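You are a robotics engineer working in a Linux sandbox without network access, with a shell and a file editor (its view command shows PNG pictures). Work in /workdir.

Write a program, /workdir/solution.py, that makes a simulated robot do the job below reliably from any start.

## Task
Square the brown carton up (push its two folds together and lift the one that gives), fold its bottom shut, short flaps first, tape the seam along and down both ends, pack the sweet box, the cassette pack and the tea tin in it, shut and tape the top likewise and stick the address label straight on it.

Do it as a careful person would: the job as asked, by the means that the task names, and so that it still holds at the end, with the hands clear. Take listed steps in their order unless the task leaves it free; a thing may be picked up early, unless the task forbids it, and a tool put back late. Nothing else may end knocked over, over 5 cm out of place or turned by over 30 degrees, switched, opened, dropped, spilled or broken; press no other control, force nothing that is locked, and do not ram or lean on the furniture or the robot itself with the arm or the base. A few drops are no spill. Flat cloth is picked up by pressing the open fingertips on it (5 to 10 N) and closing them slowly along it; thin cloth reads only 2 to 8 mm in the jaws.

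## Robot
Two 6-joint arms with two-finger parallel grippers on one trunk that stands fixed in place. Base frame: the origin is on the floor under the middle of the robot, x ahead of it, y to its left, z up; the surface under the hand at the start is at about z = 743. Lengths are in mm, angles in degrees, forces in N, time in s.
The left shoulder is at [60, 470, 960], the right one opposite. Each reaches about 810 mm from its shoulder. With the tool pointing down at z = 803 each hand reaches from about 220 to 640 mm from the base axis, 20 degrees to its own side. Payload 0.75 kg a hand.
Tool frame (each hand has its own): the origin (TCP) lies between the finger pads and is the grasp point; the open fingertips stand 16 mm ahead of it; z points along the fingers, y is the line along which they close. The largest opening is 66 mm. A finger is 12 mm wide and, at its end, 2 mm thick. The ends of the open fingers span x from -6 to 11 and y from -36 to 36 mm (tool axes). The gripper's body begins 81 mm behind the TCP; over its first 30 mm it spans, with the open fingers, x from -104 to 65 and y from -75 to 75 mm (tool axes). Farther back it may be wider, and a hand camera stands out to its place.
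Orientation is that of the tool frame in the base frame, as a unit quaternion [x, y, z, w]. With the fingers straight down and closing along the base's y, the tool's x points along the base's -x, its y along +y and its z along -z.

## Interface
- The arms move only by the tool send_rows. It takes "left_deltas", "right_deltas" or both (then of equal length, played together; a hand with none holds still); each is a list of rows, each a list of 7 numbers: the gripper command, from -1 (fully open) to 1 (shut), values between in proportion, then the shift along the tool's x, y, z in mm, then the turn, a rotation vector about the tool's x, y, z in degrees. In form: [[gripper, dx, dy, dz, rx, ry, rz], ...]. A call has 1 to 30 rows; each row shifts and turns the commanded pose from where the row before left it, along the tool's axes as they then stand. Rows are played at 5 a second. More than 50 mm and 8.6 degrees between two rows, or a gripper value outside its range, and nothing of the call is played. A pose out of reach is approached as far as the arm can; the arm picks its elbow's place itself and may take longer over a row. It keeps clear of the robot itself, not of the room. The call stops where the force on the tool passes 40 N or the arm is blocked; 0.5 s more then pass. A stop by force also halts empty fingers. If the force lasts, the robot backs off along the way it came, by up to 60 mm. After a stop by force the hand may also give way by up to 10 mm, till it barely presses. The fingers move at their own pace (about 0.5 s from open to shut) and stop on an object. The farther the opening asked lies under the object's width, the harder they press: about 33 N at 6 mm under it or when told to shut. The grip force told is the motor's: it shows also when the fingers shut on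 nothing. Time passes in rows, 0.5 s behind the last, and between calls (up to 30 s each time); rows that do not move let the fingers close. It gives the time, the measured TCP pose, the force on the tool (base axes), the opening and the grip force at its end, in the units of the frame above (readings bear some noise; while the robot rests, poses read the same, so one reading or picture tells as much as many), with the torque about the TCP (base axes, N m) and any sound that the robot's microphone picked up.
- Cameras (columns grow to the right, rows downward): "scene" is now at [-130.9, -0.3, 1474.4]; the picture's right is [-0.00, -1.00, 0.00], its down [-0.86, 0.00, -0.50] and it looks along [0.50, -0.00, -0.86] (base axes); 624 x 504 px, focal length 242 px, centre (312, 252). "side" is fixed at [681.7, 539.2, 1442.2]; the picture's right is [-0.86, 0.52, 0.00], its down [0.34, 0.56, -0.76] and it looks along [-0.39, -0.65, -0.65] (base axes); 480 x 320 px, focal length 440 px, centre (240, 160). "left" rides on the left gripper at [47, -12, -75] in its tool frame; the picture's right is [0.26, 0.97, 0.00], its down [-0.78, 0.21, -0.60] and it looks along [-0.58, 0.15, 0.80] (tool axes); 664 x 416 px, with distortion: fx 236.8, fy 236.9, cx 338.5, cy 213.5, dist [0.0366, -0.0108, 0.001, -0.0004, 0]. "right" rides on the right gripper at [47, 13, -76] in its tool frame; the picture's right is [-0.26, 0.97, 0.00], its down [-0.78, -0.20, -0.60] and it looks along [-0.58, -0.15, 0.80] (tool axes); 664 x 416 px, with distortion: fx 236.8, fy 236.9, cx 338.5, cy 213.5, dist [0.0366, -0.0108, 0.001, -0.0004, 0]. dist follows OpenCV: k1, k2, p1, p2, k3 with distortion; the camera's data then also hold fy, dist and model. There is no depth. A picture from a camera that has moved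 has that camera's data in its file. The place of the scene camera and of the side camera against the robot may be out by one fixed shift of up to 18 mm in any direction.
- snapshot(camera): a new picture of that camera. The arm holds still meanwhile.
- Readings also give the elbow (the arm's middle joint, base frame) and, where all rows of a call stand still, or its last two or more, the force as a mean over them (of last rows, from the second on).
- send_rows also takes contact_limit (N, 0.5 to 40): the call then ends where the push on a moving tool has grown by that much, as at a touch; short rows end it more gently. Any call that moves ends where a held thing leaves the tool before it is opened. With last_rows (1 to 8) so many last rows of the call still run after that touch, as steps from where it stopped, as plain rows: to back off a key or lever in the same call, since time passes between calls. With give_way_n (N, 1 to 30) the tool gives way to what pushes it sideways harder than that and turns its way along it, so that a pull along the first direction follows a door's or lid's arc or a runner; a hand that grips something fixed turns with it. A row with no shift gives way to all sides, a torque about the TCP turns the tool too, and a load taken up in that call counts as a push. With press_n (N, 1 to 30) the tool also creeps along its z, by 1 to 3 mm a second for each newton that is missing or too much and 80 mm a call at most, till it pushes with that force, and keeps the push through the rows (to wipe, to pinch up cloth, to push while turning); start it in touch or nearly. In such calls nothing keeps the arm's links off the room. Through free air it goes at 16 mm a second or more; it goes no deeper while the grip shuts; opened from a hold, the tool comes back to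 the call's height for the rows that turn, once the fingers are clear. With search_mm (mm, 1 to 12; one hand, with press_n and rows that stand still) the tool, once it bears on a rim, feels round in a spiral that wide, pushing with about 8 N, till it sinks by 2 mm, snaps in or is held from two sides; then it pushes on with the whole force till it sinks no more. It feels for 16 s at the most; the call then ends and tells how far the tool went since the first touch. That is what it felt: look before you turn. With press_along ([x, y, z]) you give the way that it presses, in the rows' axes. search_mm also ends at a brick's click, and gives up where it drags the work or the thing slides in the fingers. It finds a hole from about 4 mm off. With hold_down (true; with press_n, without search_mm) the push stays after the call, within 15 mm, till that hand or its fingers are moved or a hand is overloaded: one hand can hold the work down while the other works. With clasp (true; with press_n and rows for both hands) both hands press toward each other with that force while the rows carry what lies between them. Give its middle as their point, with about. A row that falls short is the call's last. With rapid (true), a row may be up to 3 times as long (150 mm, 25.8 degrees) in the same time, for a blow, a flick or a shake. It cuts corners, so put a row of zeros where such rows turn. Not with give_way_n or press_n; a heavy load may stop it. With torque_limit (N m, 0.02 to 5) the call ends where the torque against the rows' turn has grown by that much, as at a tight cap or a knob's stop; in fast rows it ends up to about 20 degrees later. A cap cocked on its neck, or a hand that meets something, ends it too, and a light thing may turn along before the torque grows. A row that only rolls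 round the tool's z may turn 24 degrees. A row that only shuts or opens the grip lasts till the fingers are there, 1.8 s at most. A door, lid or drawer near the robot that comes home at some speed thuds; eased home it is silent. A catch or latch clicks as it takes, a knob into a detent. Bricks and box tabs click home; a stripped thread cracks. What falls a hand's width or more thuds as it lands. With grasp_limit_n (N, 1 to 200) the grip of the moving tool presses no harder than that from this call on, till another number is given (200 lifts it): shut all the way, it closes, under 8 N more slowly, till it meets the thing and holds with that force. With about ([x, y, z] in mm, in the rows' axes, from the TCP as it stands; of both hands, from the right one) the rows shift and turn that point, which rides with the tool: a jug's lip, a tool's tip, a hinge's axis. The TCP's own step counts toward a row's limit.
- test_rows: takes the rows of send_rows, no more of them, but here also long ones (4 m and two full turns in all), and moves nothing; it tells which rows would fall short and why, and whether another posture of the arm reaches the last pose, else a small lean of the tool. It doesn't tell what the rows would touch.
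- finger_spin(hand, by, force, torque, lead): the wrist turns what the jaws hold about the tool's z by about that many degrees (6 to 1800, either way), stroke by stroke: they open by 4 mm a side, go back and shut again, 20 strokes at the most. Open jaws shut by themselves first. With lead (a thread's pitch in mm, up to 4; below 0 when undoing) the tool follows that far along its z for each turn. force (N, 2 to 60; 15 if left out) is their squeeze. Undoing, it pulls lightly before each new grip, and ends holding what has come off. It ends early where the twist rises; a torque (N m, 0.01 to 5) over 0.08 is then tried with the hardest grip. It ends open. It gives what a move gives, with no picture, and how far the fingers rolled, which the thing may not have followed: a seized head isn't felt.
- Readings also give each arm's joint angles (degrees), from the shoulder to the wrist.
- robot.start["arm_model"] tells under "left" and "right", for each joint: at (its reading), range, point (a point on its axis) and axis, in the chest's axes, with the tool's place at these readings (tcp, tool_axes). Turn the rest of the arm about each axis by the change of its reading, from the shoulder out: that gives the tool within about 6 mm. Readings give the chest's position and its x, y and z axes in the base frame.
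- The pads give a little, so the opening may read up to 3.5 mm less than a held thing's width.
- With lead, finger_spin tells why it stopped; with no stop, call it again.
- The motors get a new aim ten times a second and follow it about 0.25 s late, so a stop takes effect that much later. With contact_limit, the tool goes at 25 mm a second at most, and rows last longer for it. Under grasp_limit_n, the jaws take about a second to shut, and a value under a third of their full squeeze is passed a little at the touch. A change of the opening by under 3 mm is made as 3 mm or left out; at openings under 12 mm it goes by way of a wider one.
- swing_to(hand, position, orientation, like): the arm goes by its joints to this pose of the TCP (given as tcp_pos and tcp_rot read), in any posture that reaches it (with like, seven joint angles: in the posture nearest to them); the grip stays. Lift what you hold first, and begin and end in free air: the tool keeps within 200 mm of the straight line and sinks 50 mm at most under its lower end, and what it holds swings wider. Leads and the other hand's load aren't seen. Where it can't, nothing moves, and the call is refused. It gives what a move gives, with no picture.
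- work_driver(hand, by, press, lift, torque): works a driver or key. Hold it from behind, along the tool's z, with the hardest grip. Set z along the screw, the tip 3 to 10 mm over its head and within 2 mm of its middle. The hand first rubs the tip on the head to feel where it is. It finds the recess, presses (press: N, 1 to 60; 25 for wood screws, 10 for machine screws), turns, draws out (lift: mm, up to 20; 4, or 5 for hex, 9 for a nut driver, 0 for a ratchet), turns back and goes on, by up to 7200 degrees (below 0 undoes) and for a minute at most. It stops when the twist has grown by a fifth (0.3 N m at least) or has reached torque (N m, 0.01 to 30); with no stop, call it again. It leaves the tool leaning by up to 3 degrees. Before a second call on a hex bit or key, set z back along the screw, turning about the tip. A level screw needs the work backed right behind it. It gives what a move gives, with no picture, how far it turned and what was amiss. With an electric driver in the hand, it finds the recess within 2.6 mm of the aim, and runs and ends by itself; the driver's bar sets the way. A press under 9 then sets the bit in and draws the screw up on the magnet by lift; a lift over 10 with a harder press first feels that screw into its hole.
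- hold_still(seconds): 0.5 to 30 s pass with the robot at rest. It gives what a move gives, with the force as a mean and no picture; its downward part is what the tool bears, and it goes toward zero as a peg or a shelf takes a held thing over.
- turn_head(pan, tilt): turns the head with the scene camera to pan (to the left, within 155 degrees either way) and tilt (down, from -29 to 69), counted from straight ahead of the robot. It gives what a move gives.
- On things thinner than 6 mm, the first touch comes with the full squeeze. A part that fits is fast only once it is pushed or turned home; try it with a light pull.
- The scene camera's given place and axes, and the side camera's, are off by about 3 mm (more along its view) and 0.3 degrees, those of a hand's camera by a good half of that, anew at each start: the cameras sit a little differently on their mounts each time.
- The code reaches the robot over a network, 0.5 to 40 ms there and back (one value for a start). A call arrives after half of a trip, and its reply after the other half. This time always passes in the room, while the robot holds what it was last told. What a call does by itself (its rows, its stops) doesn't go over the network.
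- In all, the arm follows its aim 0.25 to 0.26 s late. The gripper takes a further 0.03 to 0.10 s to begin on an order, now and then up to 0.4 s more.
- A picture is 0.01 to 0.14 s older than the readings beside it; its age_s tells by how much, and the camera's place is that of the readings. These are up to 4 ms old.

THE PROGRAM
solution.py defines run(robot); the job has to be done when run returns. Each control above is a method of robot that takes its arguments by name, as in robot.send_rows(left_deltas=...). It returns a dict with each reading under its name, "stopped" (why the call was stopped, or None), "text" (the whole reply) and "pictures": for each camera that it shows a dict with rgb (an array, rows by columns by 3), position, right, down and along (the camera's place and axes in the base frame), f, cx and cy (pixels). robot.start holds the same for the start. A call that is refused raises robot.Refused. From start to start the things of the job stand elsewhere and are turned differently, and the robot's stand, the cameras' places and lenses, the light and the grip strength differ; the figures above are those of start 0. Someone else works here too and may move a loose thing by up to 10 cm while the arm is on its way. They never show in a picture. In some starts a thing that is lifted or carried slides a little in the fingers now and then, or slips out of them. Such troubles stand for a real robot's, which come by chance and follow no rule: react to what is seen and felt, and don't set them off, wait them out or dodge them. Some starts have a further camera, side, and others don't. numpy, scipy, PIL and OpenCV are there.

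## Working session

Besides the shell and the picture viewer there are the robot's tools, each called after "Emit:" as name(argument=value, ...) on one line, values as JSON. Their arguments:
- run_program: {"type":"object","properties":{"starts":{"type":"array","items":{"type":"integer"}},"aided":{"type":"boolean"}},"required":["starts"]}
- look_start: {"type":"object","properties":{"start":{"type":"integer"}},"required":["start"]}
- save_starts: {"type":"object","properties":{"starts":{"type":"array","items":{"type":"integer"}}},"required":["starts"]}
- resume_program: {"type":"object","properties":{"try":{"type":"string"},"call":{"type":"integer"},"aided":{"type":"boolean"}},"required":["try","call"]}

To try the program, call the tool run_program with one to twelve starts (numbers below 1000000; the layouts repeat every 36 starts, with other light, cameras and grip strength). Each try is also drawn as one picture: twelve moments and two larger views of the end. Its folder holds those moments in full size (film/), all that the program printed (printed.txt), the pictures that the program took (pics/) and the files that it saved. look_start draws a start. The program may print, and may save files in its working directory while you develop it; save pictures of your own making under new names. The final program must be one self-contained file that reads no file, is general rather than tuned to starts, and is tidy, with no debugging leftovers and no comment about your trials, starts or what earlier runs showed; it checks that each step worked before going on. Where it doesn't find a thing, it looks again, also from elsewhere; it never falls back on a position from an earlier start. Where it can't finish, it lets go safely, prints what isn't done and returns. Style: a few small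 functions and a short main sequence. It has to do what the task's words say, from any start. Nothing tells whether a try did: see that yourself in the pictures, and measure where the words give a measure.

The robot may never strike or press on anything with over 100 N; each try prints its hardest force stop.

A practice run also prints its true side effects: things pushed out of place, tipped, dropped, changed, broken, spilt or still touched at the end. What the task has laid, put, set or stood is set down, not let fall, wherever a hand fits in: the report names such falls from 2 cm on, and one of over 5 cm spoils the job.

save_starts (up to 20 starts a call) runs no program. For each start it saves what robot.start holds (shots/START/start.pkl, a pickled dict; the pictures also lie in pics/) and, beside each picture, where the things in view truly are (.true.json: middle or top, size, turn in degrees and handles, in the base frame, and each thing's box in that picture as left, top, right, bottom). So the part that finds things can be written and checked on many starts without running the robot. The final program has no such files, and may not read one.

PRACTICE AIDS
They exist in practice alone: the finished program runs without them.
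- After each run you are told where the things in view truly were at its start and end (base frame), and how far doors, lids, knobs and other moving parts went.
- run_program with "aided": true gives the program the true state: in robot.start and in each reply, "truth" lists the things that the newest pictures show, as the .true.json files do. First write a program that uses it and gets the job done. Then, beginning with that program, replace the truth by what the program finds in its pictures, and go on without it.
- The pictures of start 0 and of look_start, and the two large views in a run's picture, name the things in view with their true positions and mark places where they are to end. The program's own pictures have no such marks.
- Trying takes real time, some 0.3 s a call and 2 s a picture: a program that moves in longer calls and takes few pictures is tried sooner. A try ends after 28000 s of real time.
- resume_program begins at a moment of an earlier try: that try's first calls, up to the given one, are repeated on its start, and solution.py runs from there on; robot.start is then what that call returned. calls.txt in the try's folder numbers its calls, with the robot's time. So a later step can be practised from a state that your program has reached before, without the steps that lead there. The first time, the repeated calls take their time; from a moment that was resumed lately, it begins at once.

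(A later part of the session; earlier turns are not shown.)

```bash
cd /workdir && ls && wc -l src/* dev/*
```

```text
__pycache__
dev
last
mk
mk2
mk3
pics
runs
shots
solution.py
src
start0
v
  155 src/p1_math.py
   95 src/p2_shapes.py
  174 src/p3_vision.py
  228 src/p4_arms.py
  101 src/p6_ways.py
   43 dev/ba.py
  110 dev/bot1.py
    5 dev/box1.py
   41 dev/cal1.py
   36 dev/cal2.py
   28 dev/cal3.py
    2 dev/dims.pkl
    2 dev/dog.py
   17 dev/dry.py
   18 dev/e_1.py
   22 dev/e_2.py
   24 dev/e_3.py
   11 dev/e_4.py
   27 dev/e_cal.py
   29 dev/e_short_ok.py
   36 dev/e_sq.py
   36 dev/e_sq_ok.py
   22 dev/e_tape1.py
   26 dev/e_thr.py
   12 dev/gun1.py
   43 dev/kin.py
    5 dev/lg.py
   37 dev/lib0.py
   16 dev/mont.py
    7 dev/off.py
   19 dev/rect.py
   19 dev/shim.py
   17 dev/stiff.py
   37 dev/t_cell.py
   33 dev/t_state.py
   19 dev/top.py
   36 dev/vis.py
 1588 total
```

```bash
cd /workdir && cat src/p1_math.py src/p2_shapes.py
```

```text
"""Make up a flat carton, pack it, tape it and label it with a two-armed robot (mm, degrees, N)."""
import itertools
from collections import namedtuple

import cv2
import numpy as np
from scipy.spatial.transform import Rotation

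# ---------------------------------------------------------------- geometry

X, Y, UP = np.eye(3)
ZERO = np.zeros(3)
CORNERS = np.array(list(itertools.product((-1.0, 1.0), repeat=3)))


class Failed(Exception):
    """A step did not work."""


def norm(v):
    return np.linalg.norm(v, axis=-1)


def unit(v):
    return np.asarray(v, float) / norm(v)


def sin(angle):
    return np.sin(np.radians(angle))


def cos(angle):
    return np.cos(np.radians(angle))


def acos(value):
    return np.degrees(np.arccos(np.clip(value, -1, 1)))


def heading(v):
    return np.degrees(np.arctan2(v[1], v[0]))


def wrap(angle, period=360):
    return (angle + period / 2) % period - period / 2


def rot(vector):
    """The rotation matrix of a rotation vector, or those of a list of them."""
    vector = np.radians(np.asarray(vector, float))
    return cv2.Rodrigues(vector)[0] if vector.ndim == 1 else Rotation.from_rotvec(vector).as_matrix()


def rotvec(R):
    return np.degrees(Rotation.from_matrix(R[:3, :3]).as_rotvec())


def pose(p=ZERO, R=np.eye(3)):
    T = np.zeros(max(np.shape(p)[:-1], R.shape[:-2]) + (4, 4))
    T[..., :3, :3], T[..., :3, 3], T[..., 3, 3] = R, p, 1
    return T


def turn(vector, about=ZERO):
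    """The turn by a rotation vector about a point."""
    R = rot(vector)
    return pose(about - R @ about, R)


def inv(T):
    return np.linalg.inv(T)


def apply(T, points):
    points = np.asarray(points, float)
    return points @ T[..., :3, :3].swapaxes(-1, -2) + (T[..., :3, 3] if points.ndim == 1 else T[..., None, :3, 3])


def axes(z, x):
    """The orientation with this z axis whose x axis is nearest to the given one."""
    z = unit(z)
    y = unit(np.cross(z, x))
    return np.column_stack([np.cross(y, z), y, z])


def between(A, B, shares):
    return pose(A[:3, 3] + np.outer(shares, (B - A)[:3, 3]), A[:3, :3] @ rot(np.outer(shares, rotvec(inv(A) @ B))))


def steps(A, B, length, angle):
    """How many steps of this length and angle lead from one pose to the other."""
    turned = acos((np.sum(A[:3, :3] * B[:3, :3]) - 1) / 2)
    return int(max(norm((A - B)[:3, 3]) / length, turned / angle)) + 1


def shares(count):
    return np.arange(1, count + 1) / count


# ---------------------------------------------------------------- the arms' build

SIDE = {"left": 1, "right": -1}
SHOULDER = {hand: np.array([60, 470.0 * side, 960]) for hand, side in SIDE.items()}
UPPER_ARM, FOREARM, HAND, ELBOW_BEND = 305.94, 300.0, 199.8, 11.31
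TOOL_AXES = axes(X, -UP)
LOWEST, HIGHEST = np.array([[-100, -95, 28, -166, -99, -166], [120, 65, 168, 166, 120, 166]])


def links(hand, q):
    """The poses of the upper arm, the forearm, the wrist and the tool, for a posture or a list of them."""
    q = (np.asarray(q) * [-SIDE[hand], 1, 1, -SIDE[hand], 1, -SIDE[hand]]).T[..., None]
    waist = rot(UP * q[0])
    upper = pose(SHOULDER[hand], waist @ rot(Y * (q[1] + ELBOW_BEND - 90)))
    fore = pose(apply(upper, X * UPPER_ARM), waist @ rot(Y * (q[1] + q[2] - 90)) @ rot(X * q[3]))
    wrist = fore @ pose(X * FOREARM, rot(Y * q[4]))
    return upper, fore, wrist, wrist @ pose(X * HAND, rot(X * q[5]) @ TOOL_AXES)


def forward(hand, q):
    return links(hand, q)[3]


def inverse(hand, poses, bend=1):
    """The postures along a list of poses, with the wrist bent down (1) or up (-1)."""
    wrist = poses[:, :3, 3] - HAND * poses[:, :3, 2] - SHOULDER[hand]
    d, waist = np.minimum(norm(wrist), UPPER_ARM + FOREARM), heading(wrist.T)
    lift = acos(wrist[:, 2] / norm(wrist)) - acos((UPPER_ARM**2 + d * d - FOREARM**2) / (2 * UPPER_ARM * d))
    elbow = 180 - acos((UPPER_ARM**2 + FOREARM**2 - d * d) / (2 * UPPER_ARM * FOREARM))
    fore = rot(np.outer(waist, UP)) @ rot(np.outer(lift + elbow - 90, Y))
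    M = np.moveaxis(fore.swapaxes(1, 2) @ poses[:, :3, :3] @ TOOL_AXES.T, 0, 2)
    roll, spin = (np.unwrap(heading(bend * np.array(v)), period=360) for v in ((-M[2, 0], M[1, 0]), (M[0, 2], M[0, 1])))
    short = (norm(wrist) - d) / 2
    q = [waist, lift - ELBOW_BEND, elbow + ELBOW_BEND - short, roll, bend * acos(M[0, 0]), spin]
    return np.column_stack(q) * [-SIDE[hand], 1, 1, -SIDE[hand], 1, -SIDE[hand]]


def shifted(hand, q, shift):
    """The posture that shifts the tool with the wrist's joints left as they are."""
    q, goal = np.array(q, float), forward(hand, q)[:3, 3] + shift
    for _ in range(5):
        now, *nudged = forward(hand, q + np.eye(4, 6, -1))[:, :3, 3]
        J = np.array(nudged) - now
        q[:3] += np.linalg.solve(J @ J.T + 0.5 * np.eye(3), J @ (goal - now))
    return np.clip(q, LOWEST, HIGHEST)


def joint_torques(hand, q, force, point):
    """The torques (N m) with which a point of the tool pushes with this force."""
    upper, fore, wrist, tool = links(hand, q)
    mirror = -SIDE[hand]
    ways = [mirror * UP, upper[:3, 1], upper[:3, 1], mirror * fore[:3, 0], wrist[:3, 1], mirror * wrist[:3, 0]]
    levers = apply(tool, point) - np.array([upper, upper, fore, wrist, wrist, wrist])[:, :3, 3]
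    return np.cross(ways, levers) @ force / 1000


# ---------------------------------------------------------------- shapes

Part = namedtuple("Part", "T half edges")   # a block's pose, its half sizes, the lines that show on it
EDGE_ENDS = [(i, j) for i in range(8) for j in range(i) if bin(i ^ j).count("1") == 1]
NO_EDGES = np.zeros((0, 2, 3))


def block(T, low, high):
    low, high = np.array(low, float), np.array(high, float)
    half = np.abs(high - low) / 2
    return Part(T @ pose((low + high) / 2), half, (CORNERS * half)[EDGE_ENDS])


def drum(T, centre, radius, low, high, rims=(1,)):
    angles = np.linspace(0, 360, 17 if radius > 20 else 11)
    ring = np.column_stack([cos(angles), sin(angles), 0 * angles]) * radius / cos(0.42 * angles[1])
    edges = np.concatenate([np.stack([ring[:-1], ring[1:]], 1) + UP * rim * (high - low) / 2 for rim in rims])
    return Part(T @ pose([*centre, (low + high) / 2]), np.array([0.72 * radius] * 2 + [(high - low) / 2]), edges)


def balls(radius, *points):
    return np.array([[*point, radius] for point in points], float)


GRIPPER = [((-38, -75, -111), (38, 75, -72)), ((-104, -28, -125), (-38, 28, -75)), ((38, -28, -105), (65, 28, -68))]
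LINK_BALLS = [balls(55, (200, 0, 20), (300, 0, 20)), balls(42, *np.outer(range(60, 301, 60), X)),
              balls(38, X * 40, X * 70),
              np.vstack([balls(21, *itertools.product((-19, 19), (-56, -19, 19, 56), [-91])),
                         balls(28, (-80, 0, -100), (-55, 0, -100)), balls(18, (48, 0, -86)),
                         *[balls(0, *itertools.product(*zip(*box))) for box in GRIPPER]])]
BODY_BALLS = sum(map(len, LINK_BALLS))
PLATE = block(pose(), (-310, -630, 770), (175, 630, 833.5))
TRUNK = [PLATE, block(pose(), (-280, -70, 830), (-80, 70, 1550)),
         *[block(pose(place), (-70, -70, -130), (70, 70, 20)) for place in SHOULDER.values()]]


def finger_points(width, side):
    """The corners of a finger in the tool frame."""
    sections = [(16, -6, 7, 2.5), (-38, -12, 22, 25), (-66, -14, 22, 26)]
    return np.array([[x, side * (width / 2 + y), z] for z, a, b, t in sections for x in (a, b) for y in (0, t)])


def arm_balls(hand, q, width, held):
    """The middles and radii of balls that fill an arm and what it holds, for a list of postures."""
    fingers = [balls(r, (2, side * (width / 2 + y), z)) for side in (1, -1)
               for y, z, r in ((1, 12, 4), (6, -10, 9), (12, -35, 15), (13, -58, 17))]
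    sets = [*LINK_BALLS[:3], np.vstack([LINK_BALLS[3], *fingers, held])]
    return np.concatenate([apply(T, s[:, :3]) for T, s in zip(links(hand, q), sets)], 1), np.vstack(sets)[:, 3]


def arm_parts(hand, q):
    upper, fore, wrist, tool = links(hand, q)
    return [block(upper, (-30, -45, -40), (335, 45, 85)), block(fore, (-30, -42, -42), (325, 42, 42)),
            block(wrist, (0, -35, -35), (90, 35, 35)), *[block(tool, *box) for box in GRIPPER]]


def distance(points, parts):
    """How far each point is from the nearest of the parts; below 0 inside of one."""
    nearest = np.full(points.shape[:-1], 999.0)
    for part in parts:
        out = np.abs(apply(inv(part.T), points)) - part.half
        nearest = np.minimum(nearest, norm(np.maximum(out, 0)) + np.minimum(out.max(-1), 0))
    return nearest


CARD = 3.5                          # the carton's board
LENGTH, WIDTH, FLAP = 220, 150, 75.5
END, FLANK, LID = LENGTH / 2 + CARD, WIDTH / 2 + CARD, 54.7     # from its middle to its outer faces


def carton_walls(T, square):
    """Each wall's frame (x along it, y into the carton, z to the upper flaps), half length and half height."""
    corner = T @ pose((-LENGTH / 2 - WIDTH / 2 * cos(square), -WIDTH / 2 * sin(square), 0))
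    for length, height, bend in [(LENGTH, 53, square), (WIDTH, 49, 180 - square)] * 2:
        yield corner @ pose((length / 2, -CARD / 2, 0)), length / 2, height
        corner = corner @ pose(X * length, rot(UP * bend))


def carton_parts(T, square, upper, lower):
    parts = []
    for i, (wall, length, height) in enumerate(carton_walls(T, square)):
        parts.append(block(wall, (-length, -CARD / 2, -height), (length, CARD / 2, height)))
        for way, angle in ((1, upper[i]), (-1, lower[i])):
            hinge, half = wall @ pose(UP * way * height, rot(-X * way * angle)), length - (1, 4)[i % 2]
            parts.append(block(hinge, (-half, -CARD / 2, 0), (half, CARD / 2, way * FLAP)))
    return parts


GOODS = {"sweet box": (150, 44, 36), "cassette pack": (110, 36, 70), "tea tin": (54, 54, 70)}
ROLLER = np.array([141.0, -51, 29])      # on the tape gun
GUN_BALLS = np.vstack([balls(32, (60, 10, 29), (8, 10, 29), (34, 36, 29), (34, -16, 29)), balls(18, (-140, -17, 29)),
                       balls(29, (128, -40, 29), (90, -30, 29))])
HINGE = np.array([LENGTH + CARD, WIDTH + CARD]) / 2      # how far the short and the long flaps' hinges are from the middle
```

```bash
cd /workdir && cat src/p4_arms.py src/p6_ways.py
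```

```text
# ---------------------------------------------------------------- moving the arms

LAG = np.array([0.1, 0.95, 0.42, 0.2, 0.22, 0.2])    # how far each joint trails its command by friction
GIVE = np.array([0.39, 0.36, 0.2, 0.9, 0.25, 2.5])   # how far each gives way per N m
MARGIN = 25                                          # kept round the arms on free ways

# A pose of the tool, the force with which one of its points is to push, and the jaws' opening.
Aim = namedtuple("Aim", "T force point width", defaults=(ZERO, ZERO, None))
# What a hand holds, in the tool frame: balls that fill it, its weight and middle, the side that stays up.
Load = namedtuple("Load", "balls weight middle top")
NO_LOAD = Load(np.zeros((0, 4)), 0, ZERO, ZERO)


class Slipped(Failed):
    """What a hand held has left it."""


def aims(path):
    return [aim if isinstance(aim, Aim) else Aim(aim) for aim in path]


class Arm:
    """An arm: where it is meant to be, and what its soft joints have to be told for that."""

    def __init__(self, hand, state, reading):
        self.hand, self.state, self.bias, self.load = hand, state, np.zeros(6), NO_LOAD
        self.width = reading[hand + "_width"]
        self.read(reading)
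        self.restart()

    def read(self, reading):
        self.joints = np.delete(np.array(reading[self.hand + "_joint angles"], float), 2)
        self.opening = reading[self.hand + "_width"]
        self.told = pose(reading[self.hand + "_tcp_pos"], Rotation.from_quat(reading[self.hand + "_tcp_rot"]).as_matrix())

    def restart(self):
        """Take the place that the arm has reached as its command."""
        self.meant, self.sent, self.sent_pose = self.joints, self.joints, self.told
        self.way, self.force = np.zeros(6), ZERO

    @property
    def q(self):
        return self.meant + self.state[self.hand]

    @property
    def aim(self):
        return forward(self.hand, self.q)

    @property
    def tool(self):
        """Where the tool truly is."""
        return forward(self.hand, self.joints + self.state[self.hand])

    def balls(self, postures, width=None):
        return arm_balls(self.hand, postures, self.opening if width is None else width, self.load.balls)

    def command(self, q, force=ZERO, point=ZERO):
        """The joint command that takes the arm on to this posture, pushing with this force."""
        self.way = np.clip(self.way + (q - self.q) * 10, -1, 1)
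        self.meant, self.force = q - self.state[self.hand], force
        torque = joint_torques(self.hand, q, force, point)
        torque += joint_torques(self.hand, q, UP * self.load.weight, self.load.middle)
        return np.clip(self.meant + LAG * self.way + self.bias + GIVE * torque, LOWEST - 4, HIGHEST + 4)

    def line(self, aim, count):
        """Commands and openings for a straight way in so many steps."""
        postures = inverse(self.hand, between(self.aim, aim.T, shares(count)), np.sign(self.q[4]))
        if leeway(postures) < -8 or np.abs(postures[0] - self.q).max() > 170:
            raise Failed(f"the {self.hand} arm does not reach")
        forces = self.force + np.outer(shares(count), aim.force - self.force)
        widths = np.linspace(self.width, self.width if aim.width is None else aim.width, count + 1)[1:]
        self.width = widths[-1]
        return [(self.command(q, force, aim.point), width) for q, force, width in zip(postures, forces, widths)]

    def rows_needed(self, sent):
        return max(steps(self.sent_pose, forward(self.hand, sent), 44, 7.4), int(np.abs(sent - self.sent).max() / 12) + 1)

    def rows(self, sent, width, count):
        rows = []
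        for T in forward(self.hand, self.sent + np.outer(shares(count), sent - self.sent)):
            step, self.sent_pose = inv(self.sent_pose) @ T, T
            rows.append([float(v) for v in (np.clip(1 - width / 33, -1, 1), *step[:3, 3], *rotvec(step))])
        self.sent = sent
        return rows


def leeway(postures):
    """How near the joints come to their ends."""
    return min((postures - LOWEST).min(), (HIGHEST - postures).min())


def dense(poses, length, angle):
    return np.concatenate([[poses[0]], *[between(A, B, shares(steps(A, B, length, angle))) for A, B in zip(poses, poses[1:])]])


class Arms:
    """Both arms, with straight moves and free ways round what obstacles() lists."""

    def __init__(self, robot, state, obstacles):
        self.robot, self.state, self.obstacles, self.heard = robot, state, obstacles, ""
        self.arm = {hand: Arm(hand, state, robot.start) for hand in SIDE}

    def __getitem__(self, hand):
        return self.arm[hand]

    def take(self, reading):
        self.heard += " ".join(line for line in reading["text"].split("\n") if "heard" in line)
        for arm in self.arm.values():
            arm.read(reading)
        trouble = reading["stopped"] or next((key for key in reading if "out of reach" in key), None)
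        if trouble:
            for arm in self.arm.values():
                arm.restart()
            raise (Slipped if "left the tool" in trouble else Failed)(trouble)

    def play(self, commands):
        rows = {hand: [] for hand in commands}
        for moment in zip(*commands.values()):
            count = max(self[hand].rows_needed(sent) for hand, (sent, _) in zip(commands, moment))
            for hand, (sent, width) in zip(commands, moment):
                rows[hand] += self[hand].rows(sent, width, count)
        for i in range(0, min(map(len, rows.values())), 30):
            self.take(self.robot.send_rows(**{hand + "_deltas": r[i:i + 30] for hand, r in rows.items()}))

    def move(self, step=30, **paths):
        """Move one hand or both in straight lines, by so many millimetres a row."""
        commands = {hand: [] for hand in paths}
        for moment in zip(*map(aims, paths.values())):
            count = max(steps(self[hand].aim, aim.T, step, 2 + step / 6) for hand, aim in zip(paths, moment))
            for hand, aim in zip(paths, moment):
                commands[hand] += self[hand].line(aim, count)
        self.play(commands)

    def grip(self, hand, width):
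        self[hand].width = width
        self.play({hand: [(self[hand].sent, width)] * 2})
        return self[hand].opening

    def wait(self, seconds):
        self.take(self.robot.hold_still(seconds=seconds))

    def learn(self, *hands):
        """In free air: make up from now on for what the joints fall short by."""
        for hand in hands:
            self[hand].bias += 0.8 * np.clip(self[hand].meant - self[hand].joints, -1.5, 1.5)

    def room(self, hand, postures, parts):
        """For each posture and ball of an arm, the distance to the parts and to the other arm."""
        other = self["left" if hand == "right" else "right"]
        (middles, radii), (places, sizes) = self[hand].balls(postures), other.balls([other.q])
        room = np.minimum(distance(middles, parts), (norm(middles[:, :, None] - places[0]) - sizes).min(2))
        return room - radii, middles

    def rate(self, hand, path, parts):
        """How well an arm can follow a path (below 0: not at all), and its postures on the way."""
        ratings, poses = [], dense([aim.T for aim in aims(path)], 40, 15)
        for bend in (1, -1):
            postures = inverse(hand, poses, bend)
            rating = min(leeway(postures), 12)
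            if rating > -6:
                swing = np.abs(np.diff(postures[:, 3], prepend=postures[0, 3])).max()
                middles, radii = self[hand].balls(postures, max(aim.width or 0 for aim in aims(path)))
                height = (middles[..., 2] - radii)[:, :BODY_BALLS].min() - self.state["table"][0]
                rating = min(rating, (distance(middles, parts) - radii - 5).min() / 2, height, (90 - swing) / 5)
            ratings.append((rating - np.abs(postures[:, 3]).max() / 100, postures))
        return max(ratings, key=lambda pair: pair[0])

    def choose(self, hand, paths, parts):
        """The best of some paths, earlier ones being liked better: its rating, the path and the postures on it."""
        best = (-999, None, None)
        for i, path in enumerate(paths):
            if best[0] > max(10 - i / 2, 5):
                break
            rating, postures = self.rate(hand, path, parts)
            best = max(best, (rating, path, postures), key=lambda entry: entry[0])
        return best

    def route(self, hand, goal, but):
        """Postures through which an arm gets to the goal without touching anything."""
        arm, parts, random = self[hand], self.obstacles(*but), np.random.default_rng(0)
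        end_room, end_places = self.room(hand, np.array([arm.q, goal]), parts)

        def clear(a, b, margin):
            postures = np.linspace(a, b, int(np.abs((b - a) * [1, 1, 1, 0.5, 0.6, 0.4]).max() / 2.5) + 2)
            room, places = self.room(hand, postures, parts)
            needed = np.where(norm(places[:, None] - end_places) < 130, end_room - 4, margin).min(1)
            tops = forward(hand, postures)[:, 2, :3] @ arm.load.top
            return (room >= np.minimum(needed, margin)).all() and tops.min() > -0.25

        if clear(arm.q, goal, MARGIN):
            return [goal]
        for margin in (MARGIN, MARGIN / 3):
            shifts = [UP * 70, UP * 150, UP * 250, *random.normal((-40, 0, 130), 90, (8, 3))]
            outs, ins = ([end, *[q for q in (shifted(hand, end, s) for s in shifts) if clear(end, q, margin)]]
                         for end in (arm.q, goal))
            ways = [[a, b] for a in outs for b in ins]
            for _ in range(150):
                a, b = random.choice(outs), random.choice(ins)
                ways.append([a, np.clip(random.normal((a + b) / 2 - [0, 20, 0, 0, 0, 0], 25), LOWEST, HIGHEST), b])
            for way in sorted(ways, key=lambda way: norm(np.diff([arm.q, *way, goal], axis=0)).sum()):
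                if all(clear(a, b, margin) for a, b in zip(way, way[1:])):
                    return [*way, goal]
        raise Failed(f"the {hand} arm finds no free way")

    def swing(self, hand, goals, step=40):
        """Move an arm by its joints. Rows cannot steer a nearly straight wrist, so swing_to takes over there."""
        arm, postures = self[hand], []
        for a, b in zip([arm.q, *goals], goals):
            postures += list(a + np.outer(shares(int(np.abs((b - a) * [10, 10, 8, 4, 6, 4]).max() / step) + 1), b - a))
        for straight, stretch in itertools.groupby(postures, lambda q: abs(q[4]) < 20):
            commands = [(arm.command(q), arm.width) for q in stretch]
            if straight and abs(commands[-1][0][3] - arm.joints[3]) > 4:
                arm.sent = commands[-1][0]
                arm.sent_pose = T = forward(hand, arm.sent)
                self.take(self.robot.swing_to(hand=hand, position=T[:3, 3].tolist(), like=np.insert(arm.sent, 2, 0).tolist(),
                                              orientation=Rotation.from_matrix(T[:3, :3]).as_quat().tolist()))
            else:
                self.play({hand: commands})

    def travel(self, hand, goal, width=None, but=()):
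        """Take an arm to a posture by a free way."""
        arm = self[hand]
        self.swing(hand, self.route(hand, goal, but), 25 if arm.load.weight else 40)
        self.learn(hand)
        if width is not None and width != arm.width:
            self.grip(hand, width)


# ---------------------------------------------------------------- the hands' paths
# Each function gives the paths that a hand may take for one step. B is the carton's pose: x along its seam, z up.

TIP = np.array([9.0, 0, 16])


def raised(T, height):
    return pose(UP * height) @ T


def pointing(azimuth, lean):
    """The fingers point down, but by so much toward the azimuth, with the hand's camera beneath."""
    return rot(UP * azimuth) @ axes((sin(lean), 0, -cos(lean)), -X)


def touch(B, place, R, force=ZERO, width=None, point=TIP):
    return Aim(B @ pose(place, R) @ pose(-point), B[:3, :3] @ force, point, width)


def clasp(poses, side, height, width, attitude):
    """Press on an end wall of the carton through a list of its poses; attitude(B) is the hand's, in the carton's axes."""
    def aim(B, gap, force):
        return touch(B, (-side * (END + gap), 0, height), attitude(B), side * X * force, width, TIP - X * 7)

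    first, last = poses[0], poses[-1]
    return [aim(first, 35, 0), aim(first, 8, 0), aim(first, 0, 0), aim(first, 0, 11), *[aim(B, 0, 11) for B in dense(poses, 25, 7)],
            aim(last, 0, 11), aim(last, 0, 0), aim(last, 6, 0), aim(last, 35, 0)]


def roll_paths(poses, hand):
    """Carry the carton between the open fingertips, which only grip when they stand nearly square on it."""
    for roll in (180, 160, 200, 90, 70, 110, 270, 250, 290):
        R = rot(X * roll) @ axes(SIDE[hand] * X, -UP)
        yield clasp(poses, SIDE[hand], -10, 66, lambda B: R @ rot(Y * -10 * (B[2, :3] @ R[:, 0])))


def slide_paths(poses, hand):
    """Slide the standing carton between the backs of the shut fingers."""
    side = SIDE[hand]
    for sway, way in itertools.product((15, 35, -10), (1, -1)):
        yield clasp(poses, side, 20, 0, lambda B: rot(X * sway) @ axes((side * sin(39), 0, -cos(39)), -way * Y))


def flap_point(u, side, angle, radius, off):
    """A point by a long flap that is folded inward by the angle, so far off its middle plane to the outside."""
    return u, side * (HINGE[1] - radius * sin(angle) + off * cos(angle)), 53 + radius * cos(angle) + off * sin(angle)


def flare_paths(B, hand):
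    """Fold a long flap outward."""
    side = SIDE[hand]
    for lean, azimuth in itertools.product((30, 42), (0, -25, 25)):
        arc = [(0, 115, -22), (0, 55, -22), *[(-angle, 52, -4) for angle in range(0, 121, 20)], (-60, 52, -25), (-10, 115, -25)]
        yield [touch(B, flap_point(-8 * side, side, *point), pointing(90 - 90 * side + azimuth, lean), width=0) for point in arc]


SHORT_ARC = [(-35, 60), (-5, 55), (20, 42), (35, 22), (38, -2)]     # inward and upward from a short flap's hinge


def shut_paths(B, hand, flare):
    """Both hands fold the short flaps. The left one straddles a long flap and pinches it over them for the right one to hold."""
    for lean, azimuth in itertools.product((45, 55, 35), (0, -15, 15)) if hand == "left" else ():
        def aim(inward, up, tilt, width=66, back=0):
            R = rot(-X * tilt) @ pointing(azimuth, lean)
            place = np.array([inward - HINGE[0], -33 - flare / 4, 49 + up]) - R[:, 2] * back
            return touch(B, place, R, width=width, point=TIP + Y * (width / 2 + 1))

        pinch = [aim(*SHORT_ARC[-1], 50, width) for width in (66, 55, 44, 33, 22, 22, 22, 22)]
        yield [*[aim(*point, -0.8 * flare) for point in SHORT_ARC], *pinch, aim(38, 3, 50, 36), *[aim(38, 3, 50, 36, 80)] * 3]
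    for lean, azimuth in itertools.product((35, 45, 28), (160, 135, 180)) if hand == "right" else ():
        places = [(HINGE[0] - inward, 15, 49 + up) for inward, up in SHORT_ARC + SHORT_ARC[-1:] * 5]
        places += [(75, 15, 115), (60, -38, 115), *[(60, -38, 75)] * 3, (60, -38, LID)]
        path = [touch(B, place, pointing(azimuth, lean), width=0) for place in places]
        yield [*path, path[-1]._replace(force=-UP * 10)]


def hold_paths(B, flare):
    """The left hand folds the second long flap and comes to rest with a finger on either one."""
    for azimuth, lean in itertools.product((-50, -35), (48, 55)):
        R, lead = pointing(azimuth, lean), TIP - Y * 34
        arc = [(-flare - 10, 45, 25), *[(angle, 50, 4) for angle in np.linspace(-flare, 88, 7)]]
        yield [*[touch(B, flap_point(-80, 1, *point), R, width=66, point=lead) for point in arc],
               touch(B, (-60, 40, LID + 8), R), touch(B, (-60, 0, LID + 8), R), touch(B, (-60, 0, LID), R),
               touch(B, (-60, 0, LID), R, -UP * 12)]


# Where each of the goods is to stand in the carton (x, y, turn) and how far the hand leans that puts it there.
PACKING = {"sweet box": (-25, -21, -8, 0), "cassette pack": (-30, 30, -8, 0), "tea tin": (72, 22, 0, 28)}


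def goods_grip(name, azimuth, lean):
    return pose(UP * (GOODS[name][2] - 15), pointing(azimuth, lean)) @ pose((-2, 0, -16))


def pack_path(B, name, grip):
    """Into the middle of the carton's mouth, sideways and down onto its floor."""
    x, y, turned, _ = PACKING[name]
    places = [(0.7 * x, 0.6 * y, 140), (0.7 * x, 0.6 * y, 45), (x, y, 28), (x, y, -35), (x, y, -47)]
    return [Aim(B @ pose(place, rot(UP * turned)) @ grip) for place in places]
```

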